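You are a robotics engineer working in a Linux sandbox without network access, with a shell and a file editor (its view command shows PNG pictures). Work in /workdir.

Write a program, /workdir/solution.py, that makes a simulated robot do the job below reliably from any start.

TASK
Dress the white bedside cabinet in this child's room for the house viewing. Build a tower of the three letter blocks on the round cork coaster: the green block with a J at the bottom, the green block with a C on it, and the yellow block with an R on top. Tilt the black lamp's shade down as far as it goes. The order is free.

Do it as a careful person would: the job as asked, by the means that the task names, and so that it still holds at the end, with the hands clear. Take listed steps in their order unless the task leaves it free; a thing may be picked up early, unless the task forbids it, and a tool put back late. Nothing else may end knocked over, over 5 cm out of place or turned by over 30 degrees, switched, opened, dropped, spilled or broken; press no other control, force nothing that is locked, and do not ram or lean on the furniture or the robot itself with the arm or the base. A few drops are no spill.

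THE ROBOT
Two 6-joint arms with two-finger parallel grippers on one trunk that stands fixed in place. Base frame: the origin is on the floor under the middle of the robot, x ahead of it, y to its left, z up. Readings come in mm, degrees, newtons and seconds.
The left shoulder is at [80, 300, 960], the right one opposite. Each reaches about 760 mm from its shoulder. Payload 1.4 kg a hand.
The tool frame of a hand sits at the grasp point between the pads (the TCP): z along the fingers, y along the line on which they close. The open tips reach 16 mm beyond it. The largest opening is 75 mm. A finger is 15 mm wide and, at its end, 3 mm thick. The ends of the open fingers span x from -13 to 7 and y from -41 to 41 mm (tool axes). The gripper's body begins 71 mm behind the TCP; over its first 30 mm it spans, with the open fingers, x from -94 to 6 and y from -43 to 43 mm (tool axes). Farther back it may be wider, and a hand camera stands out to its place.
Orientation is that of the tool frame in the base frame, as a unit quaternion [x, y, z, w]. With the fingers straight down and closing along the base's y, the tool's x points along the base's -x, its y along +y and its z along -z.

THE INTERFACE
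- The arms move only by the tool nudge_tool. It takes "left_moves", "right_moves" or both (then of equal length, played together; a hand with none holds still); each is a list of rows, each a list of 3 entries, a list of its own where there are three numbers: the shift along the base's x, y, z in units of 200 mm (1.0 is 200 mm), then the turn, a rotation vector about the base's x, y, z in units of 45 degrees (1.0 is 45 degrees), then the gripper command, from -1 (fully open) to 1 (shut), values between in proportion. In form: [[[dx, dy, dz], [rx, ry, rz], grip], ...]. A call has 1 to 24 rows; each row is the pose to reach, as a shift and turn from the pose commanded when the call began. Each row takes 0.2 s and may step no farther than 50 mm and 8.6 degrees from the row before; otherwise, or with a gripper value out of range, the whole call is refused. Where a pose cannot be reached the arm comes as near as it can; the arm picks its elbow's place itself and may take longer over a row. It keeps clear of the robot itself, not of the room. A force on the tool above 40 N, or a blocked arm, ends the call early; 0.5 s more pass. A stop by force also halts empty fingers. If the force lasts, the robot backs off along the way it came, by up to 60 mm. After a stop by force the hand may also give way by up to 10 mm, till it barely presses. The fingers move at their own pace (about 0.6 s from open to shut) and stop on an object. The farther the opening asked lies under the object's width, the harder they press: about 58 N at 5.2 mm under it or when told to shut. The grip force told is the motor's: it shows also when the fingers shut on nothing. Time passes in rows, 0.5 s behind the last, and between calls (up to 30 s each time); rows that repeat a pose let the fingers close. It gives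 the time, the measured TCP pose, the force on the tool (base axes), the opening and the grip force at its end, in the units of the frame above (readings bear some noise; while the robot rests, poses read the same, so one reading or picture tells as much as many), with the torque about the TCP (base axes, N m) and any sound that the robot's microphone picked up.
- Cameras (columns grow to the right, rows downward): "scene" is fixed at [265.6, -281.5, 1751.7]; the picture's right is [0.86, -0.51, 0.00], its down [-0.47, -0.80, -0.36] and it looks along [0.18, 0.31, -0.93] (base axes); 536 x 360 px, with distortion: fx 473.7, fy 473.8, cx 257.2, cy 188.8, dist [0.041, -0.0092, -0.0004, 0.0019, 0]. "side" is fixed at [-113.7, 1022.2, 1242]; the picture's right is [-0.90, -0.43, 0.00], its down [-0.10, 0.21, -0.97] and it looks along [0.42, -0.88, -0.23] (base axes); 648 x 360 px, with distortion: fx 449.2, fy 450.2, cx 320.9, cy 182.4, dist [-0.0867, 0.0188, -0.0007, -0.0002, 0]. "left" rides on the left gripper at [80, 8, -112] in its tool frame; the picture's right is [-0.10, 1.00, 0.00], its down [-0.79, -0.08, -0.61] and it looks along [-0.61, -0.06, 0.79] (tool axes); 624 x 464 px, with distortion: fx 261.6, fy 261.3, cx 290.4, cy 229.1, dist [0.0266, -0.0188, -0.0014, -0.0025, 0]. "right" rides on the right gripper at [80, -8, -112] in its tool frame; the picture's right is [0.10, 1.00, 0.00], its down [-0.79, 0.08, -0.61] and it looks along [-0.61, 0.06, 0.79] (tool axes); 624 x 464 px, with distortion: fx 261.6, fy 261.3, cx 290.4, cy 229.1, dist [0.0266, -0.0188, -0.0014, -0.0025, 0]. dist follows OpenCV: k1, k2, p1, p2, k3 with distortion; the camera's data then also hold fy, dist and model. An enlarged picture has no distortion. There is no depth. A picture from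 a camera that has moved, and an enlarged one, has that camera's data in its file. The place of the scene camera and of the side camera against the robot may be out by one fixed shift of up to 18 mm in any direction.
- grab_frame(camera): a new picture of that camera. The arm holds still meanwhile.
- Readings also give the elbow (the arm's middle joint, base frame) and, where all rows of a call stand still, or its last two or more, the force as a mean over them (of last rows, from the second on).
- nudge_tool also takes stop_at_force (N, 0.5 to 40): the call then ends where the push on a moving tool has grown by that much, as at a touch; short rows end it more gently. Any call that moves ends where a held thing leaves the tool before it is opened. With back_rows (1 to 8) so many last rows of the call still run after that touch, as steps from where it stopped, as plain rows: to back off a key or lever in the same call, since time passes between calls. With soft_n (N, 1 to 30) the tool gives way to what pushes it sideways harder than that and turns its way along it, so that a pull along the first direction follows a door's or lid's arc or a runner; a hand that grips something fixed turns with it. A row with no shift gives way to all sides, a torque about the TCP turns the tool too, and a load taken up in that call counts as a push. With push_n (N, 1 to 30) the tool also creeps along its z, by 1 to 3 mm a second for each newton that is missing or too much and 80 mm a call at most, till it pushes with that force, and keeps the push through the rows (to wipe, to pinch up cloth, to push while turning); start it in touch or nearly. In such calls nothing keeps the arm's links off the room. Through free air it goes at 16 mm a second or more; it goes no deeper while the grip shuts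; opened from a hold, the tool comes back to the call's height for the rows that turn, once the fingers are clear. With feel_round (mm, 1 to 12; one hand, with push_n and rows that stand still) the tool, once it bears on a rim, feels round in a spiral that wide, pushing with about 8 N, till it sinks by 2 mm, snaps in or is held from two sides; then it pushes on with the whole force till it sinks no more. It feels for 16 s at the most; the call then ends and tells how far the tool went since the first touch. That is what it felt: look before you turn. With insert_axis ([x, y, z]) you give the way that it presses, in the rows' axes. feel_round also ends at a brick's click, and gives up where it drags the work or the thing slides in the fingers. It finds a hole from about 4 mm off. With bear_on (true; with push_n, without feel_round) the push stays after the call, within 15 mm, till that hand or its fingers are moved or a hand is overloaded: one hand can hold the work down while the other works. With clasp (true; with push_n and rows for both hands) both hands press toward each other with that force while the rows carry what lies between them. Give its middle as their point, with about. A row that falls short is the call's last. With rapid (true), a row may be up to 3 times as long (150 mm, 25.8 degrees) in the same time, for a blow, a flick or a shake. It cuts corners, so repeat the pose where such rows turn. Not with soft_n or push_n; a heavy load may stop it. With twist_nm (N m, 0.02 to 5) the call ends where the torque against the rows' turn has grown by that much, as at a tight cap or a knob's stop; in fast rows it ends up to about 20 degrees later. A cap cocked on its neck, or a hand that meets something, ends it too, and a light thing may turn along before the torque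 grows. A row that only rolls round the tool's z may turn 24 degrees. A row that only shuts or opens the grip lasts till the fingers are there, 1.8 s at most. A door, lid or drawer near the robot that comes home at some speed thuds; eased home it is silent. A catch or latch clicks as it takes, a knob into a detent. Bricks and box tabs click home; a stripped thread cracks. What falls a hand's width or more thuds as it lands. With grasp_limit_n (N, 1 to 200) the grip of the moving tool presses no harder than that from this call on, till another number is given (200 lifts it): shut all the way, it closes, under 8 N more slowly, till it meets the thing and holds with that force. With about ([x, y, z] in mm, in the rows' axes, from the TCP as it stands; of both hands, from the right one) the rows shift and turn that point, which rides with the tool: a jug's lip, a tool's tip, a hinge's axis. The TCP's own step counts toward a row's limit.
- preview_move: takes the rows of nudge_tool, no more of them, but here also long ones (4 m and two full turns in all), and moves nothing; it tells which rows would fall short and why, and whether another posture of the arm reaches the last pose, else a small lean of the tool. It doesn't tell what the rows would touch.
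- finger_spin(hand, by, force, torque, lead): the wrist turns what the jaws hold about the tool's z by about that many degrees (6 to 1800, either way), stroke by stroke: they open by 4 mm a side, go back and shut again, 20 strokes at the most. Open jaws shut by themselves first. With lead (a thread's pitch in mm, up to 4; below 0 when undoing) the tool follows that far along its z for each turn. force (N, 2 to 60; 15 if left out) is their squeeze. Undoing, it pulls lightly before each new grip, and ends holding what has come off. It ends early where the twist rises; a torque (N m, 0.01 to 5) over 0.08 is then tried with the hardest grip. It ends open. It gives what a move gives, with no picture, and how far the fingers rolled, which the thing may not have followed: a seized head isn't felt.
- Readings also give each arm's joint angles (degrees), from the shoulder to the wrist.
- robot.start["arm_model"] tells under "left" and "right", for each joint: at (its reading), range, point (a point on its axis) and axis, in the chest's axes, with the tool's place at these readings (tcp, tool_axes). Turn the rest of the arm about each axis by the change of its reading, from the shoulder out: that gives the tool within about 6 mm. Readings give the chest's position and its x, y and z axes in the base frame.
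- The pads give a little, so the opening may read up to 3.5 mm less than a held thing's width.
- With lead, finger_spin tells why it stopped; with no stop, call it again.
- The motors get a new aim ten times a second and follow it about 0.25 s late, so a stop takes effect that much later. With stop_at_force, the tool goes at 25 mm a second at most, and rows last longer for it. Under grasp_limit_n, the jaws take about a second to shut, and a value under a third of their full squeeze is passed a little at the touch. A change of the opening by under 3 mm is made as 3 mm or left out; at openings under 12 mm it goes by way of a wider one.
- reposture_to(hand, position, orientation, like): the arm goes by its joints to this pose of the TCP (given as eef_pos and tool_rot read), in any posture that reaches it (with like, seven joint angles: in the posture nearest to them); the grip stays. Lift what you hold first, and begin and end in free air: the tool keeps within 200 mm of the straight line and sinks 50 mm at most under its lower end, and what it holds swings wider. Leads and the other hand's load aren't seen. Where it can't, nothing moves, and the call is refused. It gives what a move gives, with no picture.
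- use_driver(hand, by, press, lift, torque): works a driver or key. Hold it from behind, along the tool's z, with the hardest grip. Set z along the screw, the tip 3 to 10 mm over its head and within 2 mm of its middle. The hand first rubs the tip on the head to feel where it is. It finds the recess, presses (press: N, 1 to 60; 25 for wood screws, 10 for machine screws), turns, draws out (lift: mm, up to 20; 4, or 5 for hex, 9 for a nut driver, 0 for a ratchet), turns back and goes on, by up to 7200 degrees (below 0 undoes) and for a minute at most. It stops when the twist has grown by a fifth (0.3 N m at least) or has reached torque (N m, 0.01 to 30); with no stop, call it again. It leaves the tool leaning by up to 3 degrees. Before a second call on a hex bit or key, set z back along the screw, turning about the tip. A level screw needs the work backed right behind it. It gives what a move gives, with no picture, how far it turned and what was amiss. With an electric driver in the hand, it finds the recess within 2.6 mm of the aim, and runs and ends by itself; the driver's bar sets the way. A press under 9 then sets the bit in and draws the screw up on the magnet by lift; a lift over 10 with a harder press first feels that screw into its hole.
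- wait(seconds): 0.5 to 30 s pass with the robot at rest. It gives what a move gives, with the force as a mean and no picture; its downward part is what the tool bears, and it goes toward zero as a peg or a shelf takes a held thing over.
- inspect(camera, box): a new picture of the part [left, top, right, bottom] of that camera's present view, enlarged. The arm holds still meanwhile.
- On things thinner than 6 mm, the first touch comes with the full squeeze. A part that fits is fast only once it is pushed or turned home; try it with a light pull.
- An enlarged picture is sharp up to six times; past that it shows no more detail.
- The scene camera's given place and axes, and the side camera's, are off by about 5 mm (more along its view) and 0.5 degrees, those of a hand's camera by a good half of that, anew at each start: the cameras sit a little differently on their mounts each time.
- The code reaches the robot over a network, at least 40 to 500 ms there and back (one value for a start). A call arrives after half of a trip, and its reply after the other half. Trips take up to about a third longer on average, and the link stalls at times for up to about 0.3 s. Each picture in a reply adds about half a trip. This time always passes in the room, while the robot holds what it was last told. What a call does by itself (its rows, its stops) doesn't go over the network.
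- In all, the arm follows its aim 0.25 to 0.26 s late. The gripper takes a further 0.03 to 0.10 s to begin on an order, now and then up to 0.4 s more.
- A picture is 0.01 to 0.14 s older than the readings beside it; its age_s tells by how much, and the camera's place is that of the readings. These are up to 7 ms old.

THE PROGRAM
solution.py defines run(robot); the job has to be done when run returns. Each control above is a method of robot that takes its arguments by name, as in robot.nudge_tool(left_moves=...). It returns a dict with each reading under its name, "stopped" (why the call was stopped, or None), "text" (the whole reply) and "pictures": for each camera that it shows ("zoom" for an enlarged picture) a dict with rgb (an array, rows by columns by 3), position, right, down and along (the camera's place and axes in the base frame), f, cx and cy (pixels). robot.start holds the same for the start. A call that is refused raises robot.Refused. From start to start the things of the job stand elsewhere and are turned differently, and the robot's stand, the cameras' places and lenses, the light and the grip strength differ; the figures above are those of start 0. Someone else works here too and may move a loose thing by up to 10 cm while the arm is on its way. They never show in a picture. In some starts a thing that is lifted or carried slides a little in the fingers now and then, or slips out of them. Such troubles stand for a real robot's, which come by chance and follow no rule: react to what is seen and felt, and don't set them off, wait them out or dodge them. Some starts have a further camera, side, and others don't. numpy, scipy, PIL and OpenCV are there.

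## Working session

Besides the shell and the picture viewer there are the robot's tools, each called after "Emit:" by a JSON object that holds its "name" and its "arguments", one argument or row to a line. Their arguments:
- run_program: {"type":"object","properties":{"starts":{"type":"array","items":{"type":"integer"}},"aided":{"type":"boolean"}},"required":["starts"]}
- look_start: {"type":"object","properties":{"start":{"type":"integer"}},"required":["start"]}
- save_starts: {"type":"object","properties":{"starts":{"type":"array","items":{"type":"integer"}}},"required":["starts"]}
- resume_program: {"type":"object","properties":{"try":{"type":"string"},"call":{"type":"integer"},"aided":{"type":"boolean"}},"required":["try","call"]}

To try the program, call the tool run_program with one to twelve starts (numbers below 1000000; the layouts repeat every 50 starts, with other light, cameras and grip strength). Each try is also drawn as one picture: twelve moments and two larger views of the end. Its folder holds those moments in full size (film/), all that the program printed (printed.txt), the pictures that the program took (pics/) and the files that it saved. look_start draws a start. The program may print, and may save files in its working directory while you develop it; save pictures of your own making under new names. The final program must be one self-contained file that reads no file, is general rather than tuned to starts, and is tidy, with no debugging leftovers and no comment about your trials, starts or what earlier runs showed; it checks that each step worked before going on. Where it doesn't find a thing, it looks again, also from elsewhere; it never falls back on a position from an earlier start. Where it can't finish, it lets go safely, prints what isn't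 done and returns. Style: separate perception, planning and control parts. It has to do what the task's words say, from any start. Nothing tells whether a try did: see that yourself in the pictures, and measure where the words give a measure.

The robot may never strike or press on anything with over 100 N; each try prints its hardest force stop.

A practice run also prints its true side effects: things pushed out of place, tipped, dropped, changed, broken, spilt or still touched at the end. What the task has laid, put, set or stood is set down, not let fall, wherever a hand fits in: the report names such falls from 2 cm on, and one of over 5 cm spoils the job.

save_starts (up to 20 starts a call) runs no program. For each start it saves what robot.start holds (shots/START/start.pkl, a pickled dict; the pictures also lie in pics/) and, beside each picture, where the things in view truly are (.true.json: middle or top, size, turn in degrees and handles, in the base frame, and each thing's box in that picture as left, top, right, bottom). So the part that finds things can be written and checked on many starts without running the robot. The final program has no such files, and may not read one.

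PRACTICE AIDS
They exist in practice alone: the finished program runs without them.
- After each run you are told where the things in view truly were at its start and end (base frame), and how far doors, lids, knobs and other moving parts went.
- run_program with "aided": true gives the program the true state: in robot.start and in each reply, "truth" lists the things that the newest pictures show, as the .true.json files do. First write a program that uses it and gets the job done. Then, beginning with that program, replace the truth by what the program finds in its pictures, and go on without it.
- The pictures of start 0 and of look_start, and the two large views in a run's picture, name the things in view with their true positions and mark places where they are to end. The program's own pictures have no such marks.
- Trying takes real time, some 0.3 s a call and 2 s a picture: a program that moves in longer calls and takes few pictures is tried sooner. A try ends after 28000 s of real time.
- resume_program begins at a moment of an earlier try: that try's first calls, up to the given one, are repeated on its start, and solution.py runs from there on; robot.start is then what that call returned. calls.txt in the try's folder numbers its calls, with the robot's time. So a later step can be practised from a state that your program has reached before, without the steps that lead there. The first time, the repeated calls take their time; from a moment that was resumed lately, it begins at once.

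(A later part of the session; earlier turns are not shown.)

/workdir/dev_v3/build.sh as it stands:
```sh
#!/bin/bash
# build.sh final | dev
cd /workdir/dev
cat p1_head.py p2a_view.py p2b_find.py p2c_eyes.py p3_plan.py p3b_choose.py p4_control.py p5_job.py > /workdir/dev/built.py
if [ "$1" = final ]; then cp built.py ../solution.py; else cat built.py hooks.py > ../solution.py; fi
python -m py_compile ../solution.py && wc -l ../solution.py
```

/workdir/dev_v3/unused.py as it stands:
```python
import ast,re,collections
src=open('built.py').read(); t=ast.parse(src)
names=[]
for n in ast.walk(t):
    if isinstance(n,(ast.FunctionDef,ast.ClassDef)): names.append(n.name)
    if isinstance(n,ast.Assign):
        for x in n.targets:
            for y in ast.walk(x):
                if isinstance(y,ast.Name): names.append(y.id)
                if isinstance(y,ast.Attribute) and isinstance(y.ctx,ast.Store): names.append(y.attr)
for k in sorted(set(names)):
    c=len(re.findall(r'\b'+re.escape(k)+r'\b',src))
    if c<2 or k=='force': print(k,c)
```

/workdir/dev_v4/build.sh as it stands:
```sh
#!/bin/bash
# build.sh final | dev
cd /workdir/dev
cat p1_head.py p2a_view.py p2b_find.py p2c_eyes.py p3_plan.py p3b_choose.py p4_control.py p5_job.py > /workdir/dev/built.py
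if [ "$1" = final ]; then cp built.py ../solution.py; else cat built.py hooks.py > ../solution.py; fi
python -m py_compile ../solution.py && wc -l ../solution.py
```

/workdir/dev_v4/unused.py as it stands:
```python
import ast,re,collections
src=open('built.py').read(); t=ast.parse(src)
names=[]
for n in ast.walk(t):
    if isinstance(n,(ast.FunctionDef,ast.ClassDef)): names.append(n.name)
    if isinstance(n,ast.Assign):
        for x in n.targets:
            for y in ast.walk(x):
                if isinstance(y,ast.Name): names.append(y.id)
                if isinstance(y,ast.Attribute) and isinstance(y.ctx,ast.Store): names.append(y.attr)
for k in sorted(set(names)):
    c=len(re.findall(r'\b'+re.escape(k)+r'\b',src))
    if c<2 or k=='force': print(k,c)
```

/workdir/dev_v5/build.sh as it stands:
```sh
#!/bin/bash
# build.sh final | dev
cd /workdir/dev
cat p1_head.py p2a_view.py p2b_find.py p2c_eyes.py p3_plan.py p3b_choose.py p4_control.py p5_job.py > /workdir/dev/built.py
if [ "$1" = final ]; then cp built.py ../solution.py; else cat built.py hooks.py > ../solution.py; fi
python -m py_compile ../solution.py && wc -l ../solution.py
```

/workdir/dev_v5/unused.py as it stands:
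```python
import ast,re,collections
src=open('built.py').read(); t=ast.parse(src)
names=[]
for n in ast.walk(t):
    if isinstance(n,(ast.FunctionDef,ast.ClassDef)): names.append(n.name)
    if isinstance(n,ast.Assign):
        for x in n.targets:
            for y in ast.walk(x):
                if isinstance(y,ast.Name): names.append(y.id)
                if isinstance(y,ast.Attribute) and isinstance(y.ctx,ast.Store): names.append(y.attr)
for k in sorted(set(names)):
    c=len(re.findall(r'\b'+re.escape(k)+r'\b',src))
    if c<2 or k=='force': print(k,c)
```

Emit:
{"name": "run_program", "arguments": {
  "starts": [313,312,308,311,303,310,314,330],
  "aided": true
}}

```text
start 313: the program ran to its end; ended at 256 s after 207 calls; force stops 0; side effects: none; picture: runs/038_start313/film.png
truly, at the start (base frame, mm): letter block middle [553.0, 197.0, 737.0], turned 114.0 degrees; coaster top [487.0, 60.0, 726.0], turned 67.0 degrees; letter block middle [708.0, 94.0, 737.0], turned 10.0 degrees; letter block middle [449.0, -89.0, 737.0], turned -99.0 degrees; lamp shade middle [597.0, -100.0, 1045.0], turned to 33.0 degrees (shut -30.0, open 35.0); desk lamp middle [610.0, -195.0, 871.0], turned -82.0 degrees; lamp switch middle [609.0, -191.0, 1037.0], turned to 90.0 degrees (shut 0.0, open 90.0); coaster middle [487.0, 60.0, 723.0], turned 67.0 degrees
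truly, at the end (base frame, mm): letter block middle [488.0, 56.0, 743.0], turned 59.0 degrees; coaster top [487.0, 60.0, 726.0], turned 67.0 degrees; letter block middle [488.0, 55.0, 777.0], turned -31.0 degrees; letter block middle [489.0, 55.0, 811.0], turned 150.0 degrees; lamp shade middle [601.0, -102.0, 984.0], turned to -30.0 degrees (shut -30.0, open 35.0); coaster middle [487.0, 60.0, 723.0], turned 67.0 degrees; desk lamp middle [612.0, -195.0, 871.0], turned -83.0 degrees; lamp switch middle [607.0, -151.0, 1063.0], turned to 90.0 degrees (shut 0.0, open 90.0)
truly, parts that move: lamp shade turns from -30 (shut) to 35 (open) degrees: 33 at the start, -30 to 33 on the way, -30 at the end; lamp switch turns from 0 (shut) to 90 (open) degrees: 90 at the start, 90 to 90 on the way, 90 at the end; cabinet left door turns from 0 (shut) to 105 (open) degrees: 0 at the start, 0 to 0 on the way, 0 at the end; cabinet right door turns from 0 (shut) to 105 (open) degrees: 0 at the start, 0 to 0 on the way, 0 at the end; tide pools book cover turns from 0 (shut) to 180 (open) degrees: -0 at the start, -0 to -0 on the way, -0 at the end
MODE ['lose', 'R', 54, 270, 0, 0]
Looking again: harness: block lost.
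The tower stands and the shade is down.

start 312: the program ran to its end; ended at 321 s after 252 calls; force stops 0; side effects: none; picture: runs/038_start312/film.png
truly, at the start (base frame, mm): letter block middle [612.0, 183.0, 737.0], turned -106.0 degrees; coaster top [620.0, 31.0, 726.0], turned 99.0 degrees; letter block middle [710.0, 132.0, 737.0], turned -150.0 degrees; letter block middle [463.0, -60.0, 737.0], turned 170.0 degrees; lamp shade middle [597.0, -100.0, 1045.0], turned to 33.0 degrees (shut -30.0, open 35.0); desk lamp middle [610.0, -195.0, 871.0], turned -82.0 degrees; lamp switch middle [609.0, -191.0, 1037.0], turned to 90.0 degrees (shut 0.0, open 90.0); coaster middle [620.0, 31.0, 723.0], turned 99.0 degrees
truly, at the end (base frame, mm): letter block middle [620.0, 29.0, 743.0], turned -110.0 degrees; coaster top [620.0, 31.0, 726.0], turned 99.0 degrees; letter block middle [620.0, 27.0, 777.0], turned 160.0 degrees; letter block middle [621.0, 28.0, 811.0], turned 155.0 degrees; lamp shade middle [597.0, -102.0, 984.0], turned to -29.9 degrees (shut -30.0, open 35.0); desk lamp middle [610.0, -195.0, 871.0], turned -82.0 degrees; lamp switch middle [604.0, -151.0, 1063.0], turned to 90.0 degrees (shut 0.0, open 90.0); coaster middle [620.0, 31.0, 723.0], turned 99.0 degrees
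truly, parts that move: lamp shade turns from -30 (shut) to 35 (open) degrees: 33 at the start, -30 to 33 on the way, -29.9 at the end; lamp switch turns from 0 (shut) to 90 (open) degrees: 90 at the start, 90 to 90 on the way, 90 at the end; cabinet left door turns from 0 (shut) to 105 (open) degrees: 0 at the start, 0 to 0 on the way, 0 at the end; cabinet right door turns from 0 (shut) to 105 (open) degrees: 0 at the start, 0 to 0 on the way, 0 at the end
MODE ['lose', 'C', 47, 0, 0, 0]
Looking again: harness: block lost.
Looking again: C is not where it was.
Looking again: C is not where it was.
The tower stands and the shade is down.

start 308: the program ran to its end; ended at 267 s after 208 calls; force stops 0; side effects: none; picture: runs/038_start308/film.png
truly, at the start (base frame, mm): letter block middle [478.0, 224.0, 737.0], turned 4.0 degrees; coaster top [500.0, 60.0, 726.0], turned -90.0 degrees; letter block middle [585.0, 81.0, 737.0], turned 163.0 degrees; letter block middle [474.0, -40.0, 737.0], turned -167.0 degrees; lamp shade middle [547.0, -100.0, 1045.0], turned to 33.0 degrees (shut -30.0, open 35.0); desk lamp middle [560.0, -195.0, 871.0], turned -82.0 degrees; lamp switch middle [559.0, -191.0, 1037.0], turned to 90.0 degrees (shut 0.0, open 90.0); coaster middle [500.0, 60.0, 723.0], turned -90.0 degrees
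truly, at the end (base frame, mm): letter block middle [501.0, 57.0, 743.0], turned -24.0 degrees; coaster top [500.0, 59.0, 726.0], turned -90.0 degrees; letter block middle [500.0, 57.0, 777.0], turned 156.0 degrees; letter block middle [499.0, 57.0, 811.0], turned 155.0 degrees; lamp shade middle [554.0, -102.0, 984.0], turned to -30.0 degrees (shut -30.0, open 35.0); coaster middle [500.0, 59.0, 723.0], turned -90.0 degrees; desk lamp middle [563.0, -195.0, 871.0], turned -84.0 degrees; lamp switch middle [559.0, -151.0, 1063.0], turned to 90.0 degrees (shut 0.0, open 90.0)
truly, parts that move: lamp shade turns from -30 (shut) to 35 (open) degrees: 33 at the start, -30 to 33 on the way, -30 at the end; lamp switch turns from 0 (shut) to 90 (open) degrees: 90 at the start, 90 to 90 on the way, 90 at the end; cabinet left door turns from 0 (shut) to 105 (open) degrees: 0 at the start, 0 to 0 on the way, 0 at the end; cabinet right door turns from 0 (shut) to 105 (open) degrees: 0 at the start, 0 to 0 on the way, 0 at the end
MODE ['lose', 'J', 54, 90, 0, 0]
Looking again: J is not where it was.
Looking again: harness: block lost.
The tower stands and the shade is down.

start 311: the program ran to its end; ended at 215 s after 165 calls; force stops 0; side effects: none; picture: runs/038_start311/film.png
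truly, at the start (base frame, mm): letter block middle [434.0, 162.0, 737.0], turned -157.0 degrees; coaster top [493.0, -10.0, 726.0], turned -122.0 degrees; letter block middle [546.0, 135.0, 737.0], turned -95.0 degrees; letter block middle [390.0, -47.0, 737.0], turned 179.0 degrees; lamp shade middle [547.0, -150.0, 1045.0], turned to 33.0 degrees (shut -30.0, open 35.0); desk lamp middle [560.0, -245.0, 871.0], turned -82.0 degrees; lamp switch middle [559.0, -241.0, 1037.0], turned to 90.0 degrees (shut 0.0, open 90.0); coaster middle [493.0, -10.0, 723.0], turned -122.0 degrees
truly, at the end (base frame, mm): letter block middle [493.0, -11.0, 743.0], turned 140.0 degrees; coaster top [493.0, -10.0, 726.0], turned -122.0 degrees; letter block middle [492.0, -11.0, 777.0], turned -129.0 degrees; letter block middle [492.0, -11.0, 811.0], turned -129.0 degrees; lamp shade middle [548.0, -152.0, 984.0], turned to -30.0 degrees (shut -30.0, open 35.0); desk lamp middle [560.0, -245.0, 871.0], turned -82.0 degrees; lamp switch middle [554.0, -201.0, 1063.0], turned to 90.0 degrees (shut 0.0, open 90.0); coaster middle [493.0, -10.0, 723.0], turned -122.0 degrees
truly, parts that move: lamp shade turns from -30 (shut) to 35 (open) degrees: 33 at the start, -30 to 33 on the way, -30 at the end; lamp switch turns from 0 (shut) to 90 (open) degrees: 90 at the start, 90 to 90 on the way, 90 at the end; cabinet left door turns from 0 (shut) to 105 (open) degrees: 0 at the start, 0 to 0 on the way, 0 at the end; cabinet right door turns from 0 (shut) to 105 (open) degrees: 0 at the start, 0 to 0 on the way, 0 at the end
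MODE ['lose', 'C', 62, 60, 0, 40]
Looking again: harness: block lost.
The tower stands and the shade is down.

start 303: the program ran to its end; ended at 266 s after 183 calls; force stops 0; side effects: none; picture: runs/038_start303/film.png
truly, at the start (base frame, mm): letter block middle [382.0, 171.0, 737.0], turned 107.0 degrees; coaster top [488.0, -22.0, 726.0], turned -75.0 degrees; letter block middle [599.0, 212.0, 737.0], turned 157.0 degrees; letter block middle [364.0, -48.0, 737.0], turned 7.0 degrees; lamp shade middle [497.0, -100.0, 1045.0], turned to 33.0 degrees (shut -30.0, open 35.0); desk lamp middle [510.0, -195.0, 871.0], turned -82.0 degrees; lamp switch middle [509.0, -191.0, 1037.0], turned to 90.0 degrees (shut 0.0, open 90.0); coaster middle [488.0, -22.0, 723.0], turned -75.0 degrees
truly, at the end (base frame, mm): letter block middle [486.0, -23.0, 743.0], turned 130.0 degrees; coaster top [488.0, -22.0, 726.0], turned -75.0 degrees; letter block middle [485.0, -23.0, 777.0], turned 70.0 degrees; letter block middle [486.0, -22.0, 811.0], turned -15.0 degrees; lamp shade middle [503.0, -102.0, 984.0], turned to -30.0 degrees (shut -30.0, open 35.0); desk lamp middle [513.0, -195.0, 871.0], turned -84.0 degrees; lamp switch middle [508.0, -151.0, 1063.0], turned to 90.0 degrees (shut 0.0, open 90.0); coaster middle [488.0, -22.0, 723.0], turned -75.0 degrees
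truly, parts that move: lamp shade turns from -30 (shut) to 35 (open) degrees: 33 at the start, -30 to 33 on the way, -30 at the end; lamp switch turns from 0 (shut) to 90 (open) degrees: 90 at the start, 90 to 90 on the way, 90 at the end; cabinet left door turns from 0 (shut) to 105 (open) degrees: 0 at the start, 0 to 0 on the way, 0 at the end; tide pools book cover turns from 0 (shut) to 180 (open) degrees: -0 at the start, -0 to -0 on the way, -0 at the end; cabinet right door turns from 0 (shut) to 105 (open) degrees: 0 at the start, 0 to 0 on the way, 0 at the end
MODE ['lose', 'C', 56, 150, 0, 0]
Looking again: J is not where it was.
Looking again: harness: block lost.
The tower stands and the shade is down.

start 310: the program ran to its end; ended at 269 s after 232 calls; force stops 0; side effects: none; picture: runs/038_start310/film.png
truly, at the start (base frame, mm): letter block middle [420.0, 197.0, 737.0], turned -109.0 degrees; coaster top [526.0, 93.0, 726.0], turned -23.0 degrees; letter block middle [648.0, 171.0, 737.0], turned -115.0 degrees; letter block middle [455.0, -51.0, 737.0], turned -39.0 degrees; lamp shade middle [547.0, -100.0, 1045.0], turned to 33.0 degrees (shut -30.0, open 35.0); desk lamp middle [560.0, -195.0, 871.0], turned -82.0 degrees; lamp switch middle [559.0, -191.0, 1037.0], turned to 90.0 degrees (shut 0.0, open 90.0); coaster middle [526.0, 93.0, 723.0], turned -23.0 degrees
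truly, at the end (base frame, mm): letter block middle [526.0, 89.0, 743.0], turned -115.0 degrees; coaster top [526.0, 93.0, 726.0], turned -23.0 degrees; letter block middle [528.0, 89.0, 777.0], turned -115.0 degrees; letter block middle [528.0, 88.0, 811.0], turned -25.0 degrees; lamp shade middle [547.0, -102.0, 984.0], turned to -30.0 degrees (shut -30.0, open 35.0); coaster middle [526.0, 93.0, 723.0], turned -23.0 degrees; desk lamp middle [560.0, -195.0, 871.0], turned -82.0 degrees; lamp switch middle [554.0, -151.0, 1063.0], turned to 90.0 degrees (shut 0.0, open 90.0)
truly, parts that move: lamp shade turns from -30 (shut) to 35 (open) degrees: 33 at the start, -30 to 33 on the way, -30 at the end; lamp switch turns from 0 (shut) to 90 (open) degrees: 90 at the start, 90 to 90 on the way, 90 at the end; cabinet left door turns from 0 (shut) to 105 (open) degrees: 0 at the start, 0 to 0 on the way, 0 at the end; cabinet right door turns from 0 (shut) to 105 (open) degrees: 0 at the start, 0 to 0 on the way, 0 at the end
MODE ['lose', 'R', 58, 180, 0, 20]
Looking again: C is not where it was.
Looking again: harness: block lost.
The tower stands and the shade is down.

start 314: the program ran to its end; ended at 276 s after 196 calls; force stops 0; side effects: none; picture: runs/038_start314/film.png
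truly, at the start (base frame, mm): letter block middle [490.0, 112.0, 737.0], turned 47.0 degrees; coaster top [559.0, -23.0, 726.0], turned -93.0 degrees; letter block middle [663.0, 71.0, 737.0], turned 46.0 degrees; letter block middle [419.0, -91.0, 737.0], turned 25.0 degrees; lamp shade middle [547.0, -150.0, 1045.0], turned to 33.0 degrees (shut -30.0, open 35.0); desk lamp middle [560.0, -245.0, 871.0], turned -82.0 degrees; lamp switch middle [559.0, -241.0, 1037.0], turned to 90.0 degrees (shut 0.0, open 90.0); coaster middle [559.0, -23.0, 723.0], turned -93.0 degrees
truly, at the end (base frame, mm): letter block middle [560.0, -19.0, 743.0], turned 54.0 degrees; coaster top [559.0, -18.0, 726.0], turned -92.0 degrees; letter block middle [560.0, -19.0, 777.0], turned 54.0 degrees; letter block middle [560.0, -19.0, 811.0], turned 58.0 degrees; lamp shade middle [547.0, -152.0, 984.0], turned to -30.0 degrees (shut -30.0, open 35.0); lamp switch middle [554.0, -201.0, 1063.0], turned to 90.0 degrees (shut 0.0, open 90.0); desk lamp middle [560.0, -245.0, 871.0], turned -82.0 degrees; coaster middle [559.0, -18.0, 723.0], turned -92.0 degrees
truly, parts that move: lamp shade turns from -30 (shut) to 35 (open) degrees: 33 at the start, -30 to 33 on the way, -30 at the end; lamp switch turns from 0 (shut) to 90 (open) degrees: 90 at the start, 90 to 90 on the way, 90 at the end; cabinet left door turns from 0 (shut) to 105 (open) degrees: 0 at the start, 0 to 0 on the way, 0 at the end; cabinet right door turns from 0 (shut) to 105 (open) degrees: 0 at the start, 0 to 0 on the way, 0 at the end
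MODE ['lose', 'J', 58, 200, 0, 30]
Looking again: harness: block lost.
The tower stands and the shade is down.

start 330: the program ran to its end; ended at 255 s after 204 calls; force stops 0; side effects: none; picture: runs/038_start330/film.png
truly, at the start (base frame, mm): letter block middle [527.0, 107.0, 737.0], turned 120.0 degrees; coaster top [538.0, 0.0, 726.0], turned -83.0 degrees; letter block middle [672.0, 97.0, 737.0], turned -24.0 degrees; letter block middle [484.0, -122.0, 737.0], turned 155.0 degrees; lamp shade middle [547.0, -150.0, 1045.0], turned to 33.0 degrees (shut -30.0, open 35.0); desk lamp middle [560.0, -245.0, 871.0], turned -82.0 degrees; lamp switch middle [559.0, -241.0, 1037.0], turned to 90.0 degrees (shut 0.0, open 90.0); coaster middle [538.0, 0.0, 723.0], turned -83.0 degrees
truly, at the end (base frame, mm): letter block middle [537.0, -2.0, 743.0], turned 55.0 degrees; coaster top [538.0, 0.0, 726.0], turned -83.0 degrees; letter block middle [539.0, -4.0, 777.0], turned -35.0 degrees; letter block middle [540.0, -4.0, 811.0], turned 131.0 degrees; lamp shade middle [548.0, -152.0, 984.0], turned to -30.0 degrees (shut -30.0, open 35.0); lamp switch middle [555.0, -201.0, 1063.0], turned to 90.0 degrees (shut 0.0, open 90.0); desk lamp middle [561.0, -245.0, 871.0], turned -82.0 degrees; coaster middle [538.0, 0.0, 723.0], turned -83.0 degrees
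truly, parts that move: lamp shade turns from -30 (shut) to 35 (open) degrees: 33 at the start, -30 to 33 on the way, -30 at the end; lamp switch turns from 0 (shut) to 90 (open) degrees: 90 at the start, 90 to 90 on the way, 90 at the end; cabinet left door turns from 0 (shut) to 105 (open) degrees: 0 at the start, 0 to 0 on the way, 0 at the end; cabinet right door turns from 0 (shut) to 105 (open) degrees: 0 at the start, 0 to 0 on the way, 0 at the end
MODE ['lose', 'R', 56, 120, 0, 10]
Looking again: J is not where it was.
Looking again: harness: block lost.
The tower stands and the shade is down.
```

```bash
cd /workdir/dev; ./build.sh final; cd ..; awk 'length>100' solution.py | wc -l; grep -n -i "truth\|harness\|pickle\|open(\|start 0\|trial\|debug\|TODO" solution.py; python -m pyflakes solution.py 2>&1 | head; (cd dev; python unused.py 2>&1 | tail -5); cp solution.py final_run039.py
```

```text
1795 ../solution.py
0
python3.13: No module named pyflakes
```

Emit:
{"name": "run_program", "arguments": {
  "starts": [400002,410105,420208,430312,440416,450519,460623,470724,480826,490927,501029,511130]
}}

```text
start 400002: the program ran to its end; ended at 211 s after 157 calls; force stops 0; side effects: none; picture: runs/039_start400002/film.png
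truly, at the start (base frame, mm): letter block middle [472.0, 119.0, 737.0], turned -99.0 degrees; coaster top [575.0, 58.0, 726.0], turned 34.0 degrees; letter block middle [616.0, 205.0, 737.0], turned -52.0 degrees; letter block middle [409.0, -46.0, 737.0], turned -170.0 degrees; lamp shade middle [547.0, -50.0, 1045.0], turned to 33.0 degrees (shut -30.0, open 35.0); desk lamp middle [560.0, -145.0, 871.0], turned -82.0 degrees; lamp switch middle [559.0, -141.0, 1037.0], turned to 90.0 degrees (shut 0.0, open 90.0); coaster middle [575.0, 58.0, 723.0], turned 34.0 degrees
truly, at the end (base frame, mm): letter block middle [575.0, 60.0, 743.0], turned -145.0 degrees; coaster top [575.0, 58.0, 726.0], turned 34.0 degrees; letter block middle [576.0, 59.0, 777.0], turned -145.0 degrees; letter block middle [577.0, 59.0, 811.0], turned -144.0 degrees; lamp shade middle [549.0, -53.0, 984.0], turned to -30.0 degrees (shut -30.0, open 35.0); desk lamp middle [561.0, -145.0, 871.0], turned -82.0 degrees; coaster middle [575.0, 58.0, 723.0], turned 34.0 degrees; lamp switch middle [555.0, -102.0, 1063.0], turned to 90.0 degrees (shut 0.0, open 90.0)
truly, parts that move: lamp shade turns from -30 (shut) to 35 (open) degrees: 33 at the start, -30 to 33 on the way, -30 at the end; lamp switch turns from 0 (shut) to 90 (open) degrees: 90 at the start, 90 to 90 on the way, 90 at the end; cabinet left door turns from 0 (shut) to 105 (open) degrees: 0 at the start, 0 to 0 on the way, 0 at the end; tide pools book cover turns from 0 (shut) to 180 (open) degrees: -0 at the start, -0 to -0 on the way, -0 at the end; cabinet right door turns from 0 (shut) to 105 (open) degrees: 0 at the start, 0 to 0 on the way, 0 at the end
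The tower stands and the shade is down.

start 410105: the program ran to its end; ended at 183 s after 145 calls; force stops 0; side effects: none; picture: runs/039_start410105/film.png
truly, at the start (base frame, mm): letter block middle [411.0, 184.0, 737.0], turned -129.0 degrees; coaster top [436.0, 44.0, 726.0], turned 63.0 degrees; letter block middle [618.0, 173.0, 737.0], turned -131.0 degrees; letter block middle [415.0, -67.0, 737.0], turned -99.0 degrees; lamp shade middle [547.0, -100.0, 1045.0], turned to 33.0 degrees (shut -30.0, open 35.0); desk lamp middle [560.0, -195.0, 871.0], turned -82.0 degrees; lamp switch middle [559.0, -191.0, 1037.0], turned to 90.0 degrees (shut 0.0, open 90.0); coaster middle [436.0, 44.0, 723.0], turned 63.0 degrees
truly, at the end (base frame, mm): letter block middle [436.0, 43.0, 743.0], turned -120.0 degrees; coaster top [436.0, 44.0, 726.0], turned 63.0 degrees; letter block middle [437.0, 40.0, 777.0], turned -121.0 degrees; letter block middle [439.0, 40.0, 811.0], turned -120.0 degrees; lamp shade middle [552.0, -102.0, 984.0], turned to -30.0 degrees (shut -30.0, open 35.0); coaster middle [436.0, 44.0, 723.0], turned 63.0 degrees; desk lamp middle [562.0, -195.0, 871.0], turned -84.0 degrees; lamp switch middle [557.0, -151.0, 1063.0], turned to 90.0 degrees (shut 0.0, open 90.0)
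truly, parts that move: lamp shade turns from -30 (shut) to 35 (open) degrees: 33 at the start, -30 to 33 on the way, -30 at the end; lamp switch turns from 0 (shut) to 90 (open) degrees: 90 at the start, 90 to 90 on the way, 90 at the end; cabinet left door turns from 0 (shut) to 105 (open) degrees: 0 at the start, 0 to 0 on the way, 0 at the end; tide pools book cover turns from 0 (shut) to 180 (open) degrees: -0 at the start, -0 to -0 on the way, -0 at the end; cabinet right door turns from 0 (shut) to 105 (open) degrees: 0 at the start, 0 to 0 on the way, 0 at the end
The tower stands and the shade is down.

start 420208: the program ran to its end; ended at 218 s after 158 calls; force stops 0; side effects: none; picture: runs/039_start420208/film.png
truly, at the start (base frame, mm): letter block middle [478.0, 224.0, 737.0], turned 4.0 degrees; coaster top [500.0, 60.0, 726.0], turned -90.0 degrees; letter block middle [585.0, 81.0, 737.0], turned 163.0 degrees; letter block middle [474.0, -40.0, 737.0], turned -167.0 degrees; lamp shade middle [547.0, -100.0, 1045.0], turned to 33.0 degrees (shut -30.0, open 35.0); desk lamp middle [560.0, -195.0, 871.0], turned -82.0 degrees; lamp switch middle [559.0, -191.0, 1037.0], turned to 90.0 degrees (shut 0.0, open 90.0); coaster middle [500.0, 60.0, 723.0], turned -90.0 degrees
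truly, at the end (base frame, mm): letter block middle [500.0, 58.0, 743.0], turned -30.0 degrees; coaster top [500.0, 60.0, 726.0], turned -90.0 degrees; letter block middle [501.0, 57.0, 777.0], turned 149.0 degrees; letter block middle [502.0, 56.0, 811.0], turned 150.0 degrees; lamp shade middle [550.0, -102.0, 984.0], turned to -30.0 degrees (shut -30.0, open 35.0); coaster middle [500.0, 60.0, 723.0], turned -90.0 degrees; desk lamp middle [561.0, -195.0, 871.0], turned -83.0 degrees; lamp switch middle [556.0, -151.0, 1063.0], turned to 90.0 degrees (shut 0.0, open 90.0)
truly, parts that move: lamp shade turns from -30 (shut) to 35 (open) degrees: 33 at the start, -30 to 33 on the way, -30 at the end; lamp switch turns from 0 (shut) to 90 (open) degrees: 90 at the start, 90 to 90 on the way, 90 at the end; cabinet left door turns from 0 (shut) to 105 (open) degrees: 0 at the start, 0 to 0 on the way, 0 at the end; tide pools book cover turns from 0 (shut) to 180 (open) degrees: -0 at the start, -0 to -0 on the way, -0 at the end; cabinet right door turns from 0 (shut) to 105 (open) degrees: 0 at the start, 0 to 0 on the way, 0 at the end
Looking again: R is not where it was.
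The tower stands and the shade is down.

start 430312: the program ran to its end; ended at 183 s after 141 calls; force stops 0; side effects: none; picture: runs/039_start430312/film.png
truly, at the start (base frame, mm): letter block middle [612.0, 183.0, 737.0], turned -106.0 degrees; coaster top [620.0, 31.0, 726.0], turned 99.0 degrees; letter block middle [710.0, 132.0, 737.0], turned -150.0 degrees; letter block middle [463.0, -60.0, 737.0], turned 170.0 degrees; lamp shade middle [597.0, -100.0, 1045.0], turned to 33.0 degrees (shut -30.0, open 35.0); desk lamp middle [610.0, -195.0, 871.0], turned -82.0 degrees; lamp switch middle [609.0, -191.0, 1037.0], turned to 90.0 degrees (shut 0.0, open 90.0); coaster middle [620.0, 31.0, 723.0], turned 99.0 degrees
truly, at the end (base frame, mm): letter block middle [620.0, 30.0, 743.0], turned -115.0 degrees; coaster top [620.0, 31.0, 726.0], turned 99.0 degrees; letter block middle [619.0, 30.0, 777.0], turned 156.0 degrees; letter block middle [621.0, 31.0, 811.0], turned 156.0 degrees; lamp shade middle [597.0, -102.0, 984.0], turned to -30.0 degrees (shut -30.0, open 35.0); desk lamp middle [610.0, -195.0, 871.0], turned -82.0 degrees; lamp switch middle [604.0, -151.0, 1063.0], turned to 90.0 degrees (shut 0.0, open 90.0); coaster middle [620.0, 31.0, 723.0], turned 99.0 degrees
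truly, parts that move: lamp shade turns from -30 (shut) to 35 (open) degrees: 33 at the start, -30 to 33 on the way, -30 at the end; lamp switch turns from 0 (shut) to 90 (open) degrees: 90 at the start, 90 to 90 on the way, 90 at the end; cabinet left door turns from 0 (shut) to 105 (open) degrees: 0 at the start, 0 to 0 on the way, 0 at the end; tide pools book cover turns from 0 (shut) to 180 (open) degrees: -0 at the start, -0 to -0 on the way, -0 at the end; cabinet right door turns from 0 (shut) to 105 (open) degrees: 0 at the start, 0 to 0 on the way, 0 at the end
The tower stands and the shade is down.

start 440416: the program ran to its end; ended at 194 s after 161 calls; force stops 0; side effects: none; picture: runs/039_start440416/film.png
truly, at the start (base frame, mm): letter block middle [543.0, 207.0, 737.0], turned 87.0 degrees; coaster top [590.0, 65.0, 726.0], turned 27.0 degrees; letter block middle [723.0, 96.0, 737.0], turned -30.0 degrees; letter block middle [572.0, -59.0, 737.0], turned -55.0 degrees; lamp shade middle [597.0, -100.0, 1045.0], turned to 33.0 degrees (shut -30.0, open 35.0); desk lamp middle [610.0, -195.0, 871.0], turned -82.0 degrees; lamp switch middle [609.0, -191.0, 1037.0], turned to 90.0 degrees (shut 0.0, open 90.0); coaster middle [590.0, 65.0, 723.0], turned 27.0 degrees
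truly, at the end (base frame, mm): letter block middle [591.0, 64.0, 743.0], turned 66.0 degrees; coaster top [590.0, 65.0, 726.0], turned 27.0 degrees; letter block middle [589.0, 65.0, 777.0], turned -25.0 degrees; letter block middle [591.0, 65.0, 811.0], turned -25.0 degrees; lamp shade middle [597.0, -102.0, 984.0], turned to -30.0 degrees (shut -30.0, open 35.0); coaster middle [590.0, 65.0, 723.0], turned 27.0 degrees; desk lamp middle [610.0, -195.0, 871.0], turned -82.0 degrees; lamp switch middle [604.0, -151.0, 1063.0], turned to 90.0 degrees (shut 0.0, open 90.0)
truly, parts that move: lamp shade turns from -30 (shut) to 35 (open) degrees: 33 at the start, -30 to 33 on the way, -30 at the end; lamp switch turns from 0 (shut) to 90 (open) degrees: 90 at the start, 90 to 90 on the way, 90 at the end; cabinet left door turns from 0 (shut) to 105 (open) degrees: 0 at the start, 0 to 0 on the way, 0 at the end; tide pools book cover turns from 0 (shut) to 180 (open) degrees: -0 at the start, -0 to -0 on the way, -0 at the end; cabinet right door turns from 0 (shut) to 105 (open) degrees: 0 at the start, 0 to 0 on the way, 0 at the end
The tower stands and the shade is down.

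start 450519: the program ran to its end; ended at 195 s after 144 calls; force stops 0; side effects: none; picture: runs/039_start450519/film.png
truly, at the start (base frame, mm): letter block middle [499.0, 172.0, 737.0], turned 142.0 degrees; coaster top [561.0, -5.0, 726.0], turned 128.0 degrees; letter block middle [663.0, 46.0, 737.0], turned 86.0 degrees; letter block middle [420.0, -140.0, 737.0], turned 110.0 degrees; lamp shade middle [547.0, -150.0, 1045.0], turned to 33.0 degrees (shut -30.0, open 35.0); desk lamp middle [560.0, -245.0, 871.0], turned -82.0 degrees; lamp switch middle [559.0, -241.0, 1037.0], turned to 90.0 degrees (shut 0.0, open 90.0); coaster middle [561.0, -5.0, 723.0], turned 128.0 degrees
truly, at the end (base frame, mm): letter block middle [559.0, -5.0, 743.0], turned 150.0 degrees; coaster top [561.0, -5.0, 726.0], turned 128.0 degrees; letter block middle [559.0, -7.0, 777.0], turned 60.0 degrees; letter block middle [558.0, -6.0, 811.0], turned 152.0 degrees; lamp shade middle [550.0, -152.0, 984.0], turned to -30.0 degrees (shut -30.0, open 35.0); lamp switch middle [556.0, -201.0, 1063.0], turned to 90.0 degrees (shut 0.0, open 90.0); desk lamp middle [562.0, -245.0, 871.0], turned -83.0 degrees; coaster middle [561.0, -5.0, 723.0], turned 128.0 degrees
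truly, parts that move: lamp shade turns from -30 (shut) to 35 (open) degrees: 33 at the start, -30 to 33 on the way, -30 at the end; lamp switch turns from 0 (shut) to 90 (open) degrees: 90 at the start, 90 to 90 on the way, 90 at the end; cabinet left door turns from 0 (shut) to 105 (open) degrees: 0 at the start, 0 to 0 on the way, 0 at the end; cabinet right door turns from 0 (shut) to 105 (open) degrees: 0 at the start, 0 to 0 on the way, 0 at the end
The tower stands and the shade is down.

start 460623: the program ran to its end; ended at 174 s after 145 calls; force stops 0; side effects: none; picture: runs/039_start460623/film.png
truly, at the start (base frame, mm): letter block middle [518.0, 133.0, 737.0], turned -89.0 degrees; coaster top [562.0, 26.0, 726.0], turned -43.0 degrees; letter block middle [651.0, 156.0, 737.0], turned 19.0 degrees; letter block middle [409.0, -56.0, 737.0], turned -163.0 degrees; lamp shade middle [547.0, -50.0, 1045.0], turned to 33.0 degrees (shut -30.0, open 35.0); desk lamp middle [560.0, -145.0, 871.0], turned -82.0 degrees; lamp switch middle [559.0, -141.0, 1037.0], turned to 90.0 degrees (shut 0.0, open 90.0); coaster middle [562.0, 26.0, 723.0], turned -43.0 degrees
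truly, at the end (base frame, mm): letter block middle [566.0, 25.0, 743.0], turned -130.0 degrees; coaster top [562.0, 26.0, 726.0], turned -43.0 degrees; letter block middle [566.0, 24.0, 777.0], turned -40.0 degrees; letter block middle [564.0, 26.0, 811.0], turned -131.0 degrees; lamp shade middle [548.0, -52.0, 984.0], turned to -30.0 degrees (shut -30.0, open 35.0); desk lamp middle [561.0, -145.0, 871.0], turned -82.0 degrees; coaster middle [562.0, 26.0, 723.0], turned -43.0 degrees; lamp switch middle [555.0, -101.0, 1063.0], turned to 90.0 degrees (shut 0.0, open 90.0)
truly, parts that move: lamp shade turns from -30 (shut) to 35 (open) degrees: 33 at the start, -30 to 33 on the way, -30 at the end; lamp switch turns from 0 (shut) to 90 (open) degrees: 90 at the start, 90 to 90 on the way, 90 at the end; cabinet left door turns from 0 (shut) to 105 (open) degrees: 0 at the start, 0 to 0 on the way, 0 at the end; cabinet right door turns from 0 (shut) to 105 (open) degrees: 0 at the start, 0 to 0 on the way, 0 at the end
The tower stands and the shade is down.

start 470724: the program ran to its end; ended at 203 s after 130 calls; force stops 0; side effects: none; picture: runs/039_start470724/film.png
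truly, at the start (base frame, mm): letter block middle [536.0, 118.0, 737.0], turned -55.0 degrees; coaster top [450.0, 60.0, 726.0], turned -90.0 degrees; letter block middle [603.0, 186.0, 737.0], turned 46.0 degrees; letter block middle [347.0, -27.0, 737.0], turned -121.0 degrees; lamp shade middle [497.0, -100.0, 1045.0], turned to 33.0 degrees (shut -30.0, open 35.0); desk lamp middle [510.0, -195.0, 871.0], turned -82.0 degrees; lamp switch middle [509.0, -191.0, 1037.0], turned to 90.0 degrees (shut 0.0, open 90.0); coaster middle [450.0, 60.0, 723.0], turned -90.0 degrees
truly, at the end (base frame, mm): letter block middle [450.0, 62.0, 743.0], turned -30.0 degrees; coaster top [450.0, 60.0, 726.0], turned -90.0 degrees; letter block middle [450.0, 62.0, 777.0], turned 61.0 degrees; letter block middle [451.0, 62.0, 811.0], turned -119.0 degrees; lamp shade middle [506.0, -103.0, 984.0], turned to -30.0 degrees (shut -30.0, open 35.0); desk lamp middle [514.0, -196.0, 871.0], turned -85.0 degrees; lamp switch middle [510.0, -152.0, 1063.0], turned to 90.0 degrees (shut 0.0, open 90.0); coaster middle [450.0, 60.0, 723.0], turned -90.0 degrees
truly, parts that move: lamp shade turns from -30 (shut) to 35 (open) degrees: 33 at the start, -30 to 33 on the way, -30 at the end; lamp switch turns from 0 (shut) to 90 (open) degrees: 90 at the start, 90 to 90 on the way, 90 at the end; cabinet left door turns from 0 (shut) to 105 (open) degrees: 0 at the start, 0 to 0 on the way, 0 at the end; cabinet right door turns from 0 (shut) to 105 (open) degrees: 0 at the start, 0 to 0 on the way, 0 at the end
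The tower stands and the shade is down.

start 480826: the program ran to its end; ended at 216 s after 153 calls; force stops 0; side effects: none; picture: runs/039_start480826/film.png
truly, at the start (base frame, mm): letter block middle [419.0, 151.0, 737.0], turned -156.0 degrees; coaster top [397.0, 60.0, 726.0], turned -179.0 degrees; letter block middle [530.0, 159.0, 737.0], turned -107.0 degrees; letter block middle [374.0, -145.0, 737.0], turned 54.0 degrees; lamp shade middle [497.0, -100.0, 1045.0], turned to 33.0 degrees (shut -30.0, open 35.0); desk lamp middle [510.0, -195.0, 871.0], turned -82.0 degrees; lamp switch middle [509.0, -191.0, 1037.0], turned to 90.0 degrees (shut 0.0, open 90.0); coaster middle [397.0, 60.0, 723.0], turned -179.0 degrees
truly, at the end (base frame, mm): letter block middle [398.0, 57.0, 743.0], turned -124.0 degrees; coaster top [398.0, 59.0, 726.0], turned -179.0 degrees; letter block middle [401.0, 54.0, 777.0], turned -124.0 degrees; letter block middle [401.0, 55.0, 811.0], turned 56.0 degrees; lamp shade middle [499.0, -102.0, 984.0], turned to -30.0 degrees (shut -30.0, open 35.0); coaster middle [398.0, 59.0, 723.0], turned -179.0 degrees; desk lamp middle [511.0, -195.0, 871.0], turned -82.0 degrees; lamp switch middle [505.0, -151.0, 1063.0], turned to 90.0 degrees (shut 0.0, open 90.0)
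truly, parts that move: lamp shade turns from -30 (shut) to 35 (open) degrees: 33 at the start, -30 to 33 on the way, -30 at the end; lamp switch turns from 0 (shut) to 90 (open) degrees: 90 at the start, 90 to 90 on the way, 90 at the end; cabinet left door turns from 0 (shut) to 105 (open) degrees: 0 at the start, 0 to 0 on the way, 0 at the end; tide pools book cover turns from 0 (shut) to 180 (open) degrees: -0 at the start, -0 to -0 on the way, -0 at the end; cabinet right door turns from 0 (shut) to 105 (open) degrees: 0 at the start, 0 to 0 on the way, 0 at the end
The tower stands and the shade is down.

start 490927: the program ran to its end; ended at 175 s after 141 calls; force stops 0; side effects: none; picture: runs/039_start490927/film.png
truly, at the start (base frame, mm): letter block middle [541.0, 150.0, 737.0], turned 72.0 degrees; coaster top [598.0, -7.0, 726.0], turned 112.0 degrees; letter block middle [660.0, 136.0, 737.0], turned -47.0 degrees; letter block middle [495.0, -73.0, 737.0], turned 24.0 degrees; lamp shade middle [597.0, -100.0, 1045.0], turned to 33.0 degrees (shut -30.0, open 35.0); desk lamp middle [610.0, -195.0, 871.0], turned -82.0 degrees; lamp switch middle [609.0, -191.0, 1037.0], turned to 90.0 degrees (shut 0.0, open 90.0); coaster middle [598.0, -7.0, 723.0], turned 112.0 degrees
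truly, at the end (base frame, mm): letter block middle [596.0, -7.0, 743.0], turned 45.0 degrees; coaster top [598.0, -7.0, 726.0], turned 112.0 degrees; letter block middle [595.0, -6.0, 777.0], turned -45.0 degrees; letter block middle [596.0, -4.0, 811.0], turned 46.0 degrees; lamp shade middle [597.0, -102.0, 984.0], turned to -30.0 degrees (shut -30.0, open 35.0); desk lamp middle [610.0, -195.0, 871.0], turned -82.0 degrees; lamp switch middle [604.0, -151.0, 1063.0], turned to 90.0 degrees (shut 0.0, open 90.0)
truly, parts that move: lamp shade turns from -30 (shut) to 35 (open) degrees: 33 at the start, -30 to 33 on the way, -30 at the end; lamp switch turns from 0 (shut) to 90 (open) degrees: 90 at the start, 90 to 90 on the way, 90 at the end; cabinet left door turns from 0 (shut) to 105 (open) degrees: 0 at the start, 0 to 0 on the way, 0 at the end; cabinet right door turns from 0 (shut) to 105 (open) degrees: 0 at the start, 0 to 0 on the way, 0 at the end
The tower stands and the shade is down.

start 501029: the program ran to its end; ended at 206 s after 153 calls; force stops 0; side effects: none; picture: runs/039_start501029/film.png
truly, at the start (base frame, mm): letter block middle [485.0, 206.0, 737.0], turned -171.0 degrees; coaster top [571.0, 23.0, 726.0], turned 46.0 degrees; letter block middle [619.0, 214.0, 737.0], turned 153.0 degrees; letter block middle [464.0, -36.0, 737.0], turned -32.0 degrees; lamp shade middle [547.0, -100.0, 1045.0], turned to 33.0 degrees (shut -30.0, open 35.0); desk lamp middle [560.0, -195.0, 871.0], turned -82.0 degrees; lamp switch middle [559.0, -191.0, 1037.0], turned to 90.0 degrees (shut 0.0, open 90.0); coaster middle [571.0, 23.0, 723.0], turned 46.0 degrees
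truly, at the end (base frame, mm): letter block middle [570.0, 22.0, 743.0], turned 145.0 degrees; coaster top [571.0, 23.0, 726.0], turned 46.0 degrees; letter block middle [568.0, 22.0, 777.0], turned 145.0 degrees; letter block middle [566.0, 24.0, 811.0], turned -34.0 degrees; lamp shade middle [548.0, -103.0, 984.0], turned to -30.0 degrees (shut -30.0, open 35.0); desk lamp middle [561.0, -195.0, 871.0], turned -82.0 degrees; lamp switch middle [555.0, -152.0, 1063.0], turned to 90.0 degrees (shut 0.0, open 90.0); coaster middle [571.0, 23.0, 723.0], turned 46.0 degrees
truly, parts that move: lamp shade turns from -30 (shut) to 35 (open) degrees: 33 at the start, -30 to 33 on the way, -30 at the end; lamp switch turns from 0 (shut) to 90 (open) degrees: 90 at the start, 90 to 90 on the way, 90 at the end; cabinet left door turns from 0 (shut) to 105 (open) degrees: 0 at the start, 0 to 0 on the way, 0 at the end; cabinet right door turns from 0 (shut) to 105 (open) degrees: 0 at the start, 0 to 0 on the way, 0 at the end
Looking again: R is not where it was.
The tower stands and the shade is down.

start 511130: the program ran to its end; ended at 204 s after 169 calls; force stops 0; side effects: none; picture: runs/039_start511130/film.png
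truly, at the start (base frame, mm): letter block middle [527.0, 107.0, 737.0], turned 120.0 degrees; coaster top [538.0, 0.0, 726.0], turned -83.0 degrees; letter block middle [672.0, 97.0, 737.0], turned -24.0 degrees; letter block middle [484.0, -122.0, 737.0], turned 155.0 degrees; lamp shade middle [547.0, -150.0, 1045.0], turned to 33.0 degrees (shut -30.0, open 35.0); desk lamp middle [560.0, -245.0, 871.0], turned -82.0 degrees; lamp switch middle [559.0, -241.0, 1037.0], turned to 90.0 degrees (shut 0.0, open 90.0); coaster middle [538.0, 0.0, 723.0], turned -83.0 degrees
truly, at the end (base frame, mm): letter block middle [539.0, -2.0, 743.0], turned 145.0 degrees; coaster top [538.0, 0.0, 726.0], turned -83.0 degrees; letter block middle [538.0, -3.0, 777.0], turned -35.0 degrees; letter block middle [538.0, -4.0, 811.0], turned 146.0 degrees; lamp shade middle [548.0, -152.0, 984.0], turned to -30.0 degrees (shut -30.0, open 35.0); lamp switch middle [555.0, -201.0, 1063.0], turned to 90.0 degrees (shut 0.0, open 90.0); desk lamp middle [560.0, -245.0, 871.0], turned -82.0 degrees; coaster middle [538.0, 0.0, 723.0], turned -83.0 degrees
truly, parts that move: lamp shade turns from -30 (shut) to 35 (open) degrees: 33 at the start, -30 to 33 on the way, -30 at the end; lamp switch turns from 0 (shut) to 90 (open) degrees: 90 at the start, 90 to 90 on the way, 90 at the end; cabinet left door turns from 0 (shut) to 105 (open) degrees: 0 at the start, 0 to 0 on the way, 0 at the end; tide pools book cover turns from 0 (shut) to 180 (open) degrees: -0 at the start, -0 to -0 on the way, -0 at the end; cabinet right door turns from 0 (shut) to 105 (open) degrees: 0 at the start, 0 to 0 on the way, 0 at the end
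The tower stands and the shade is down.
```

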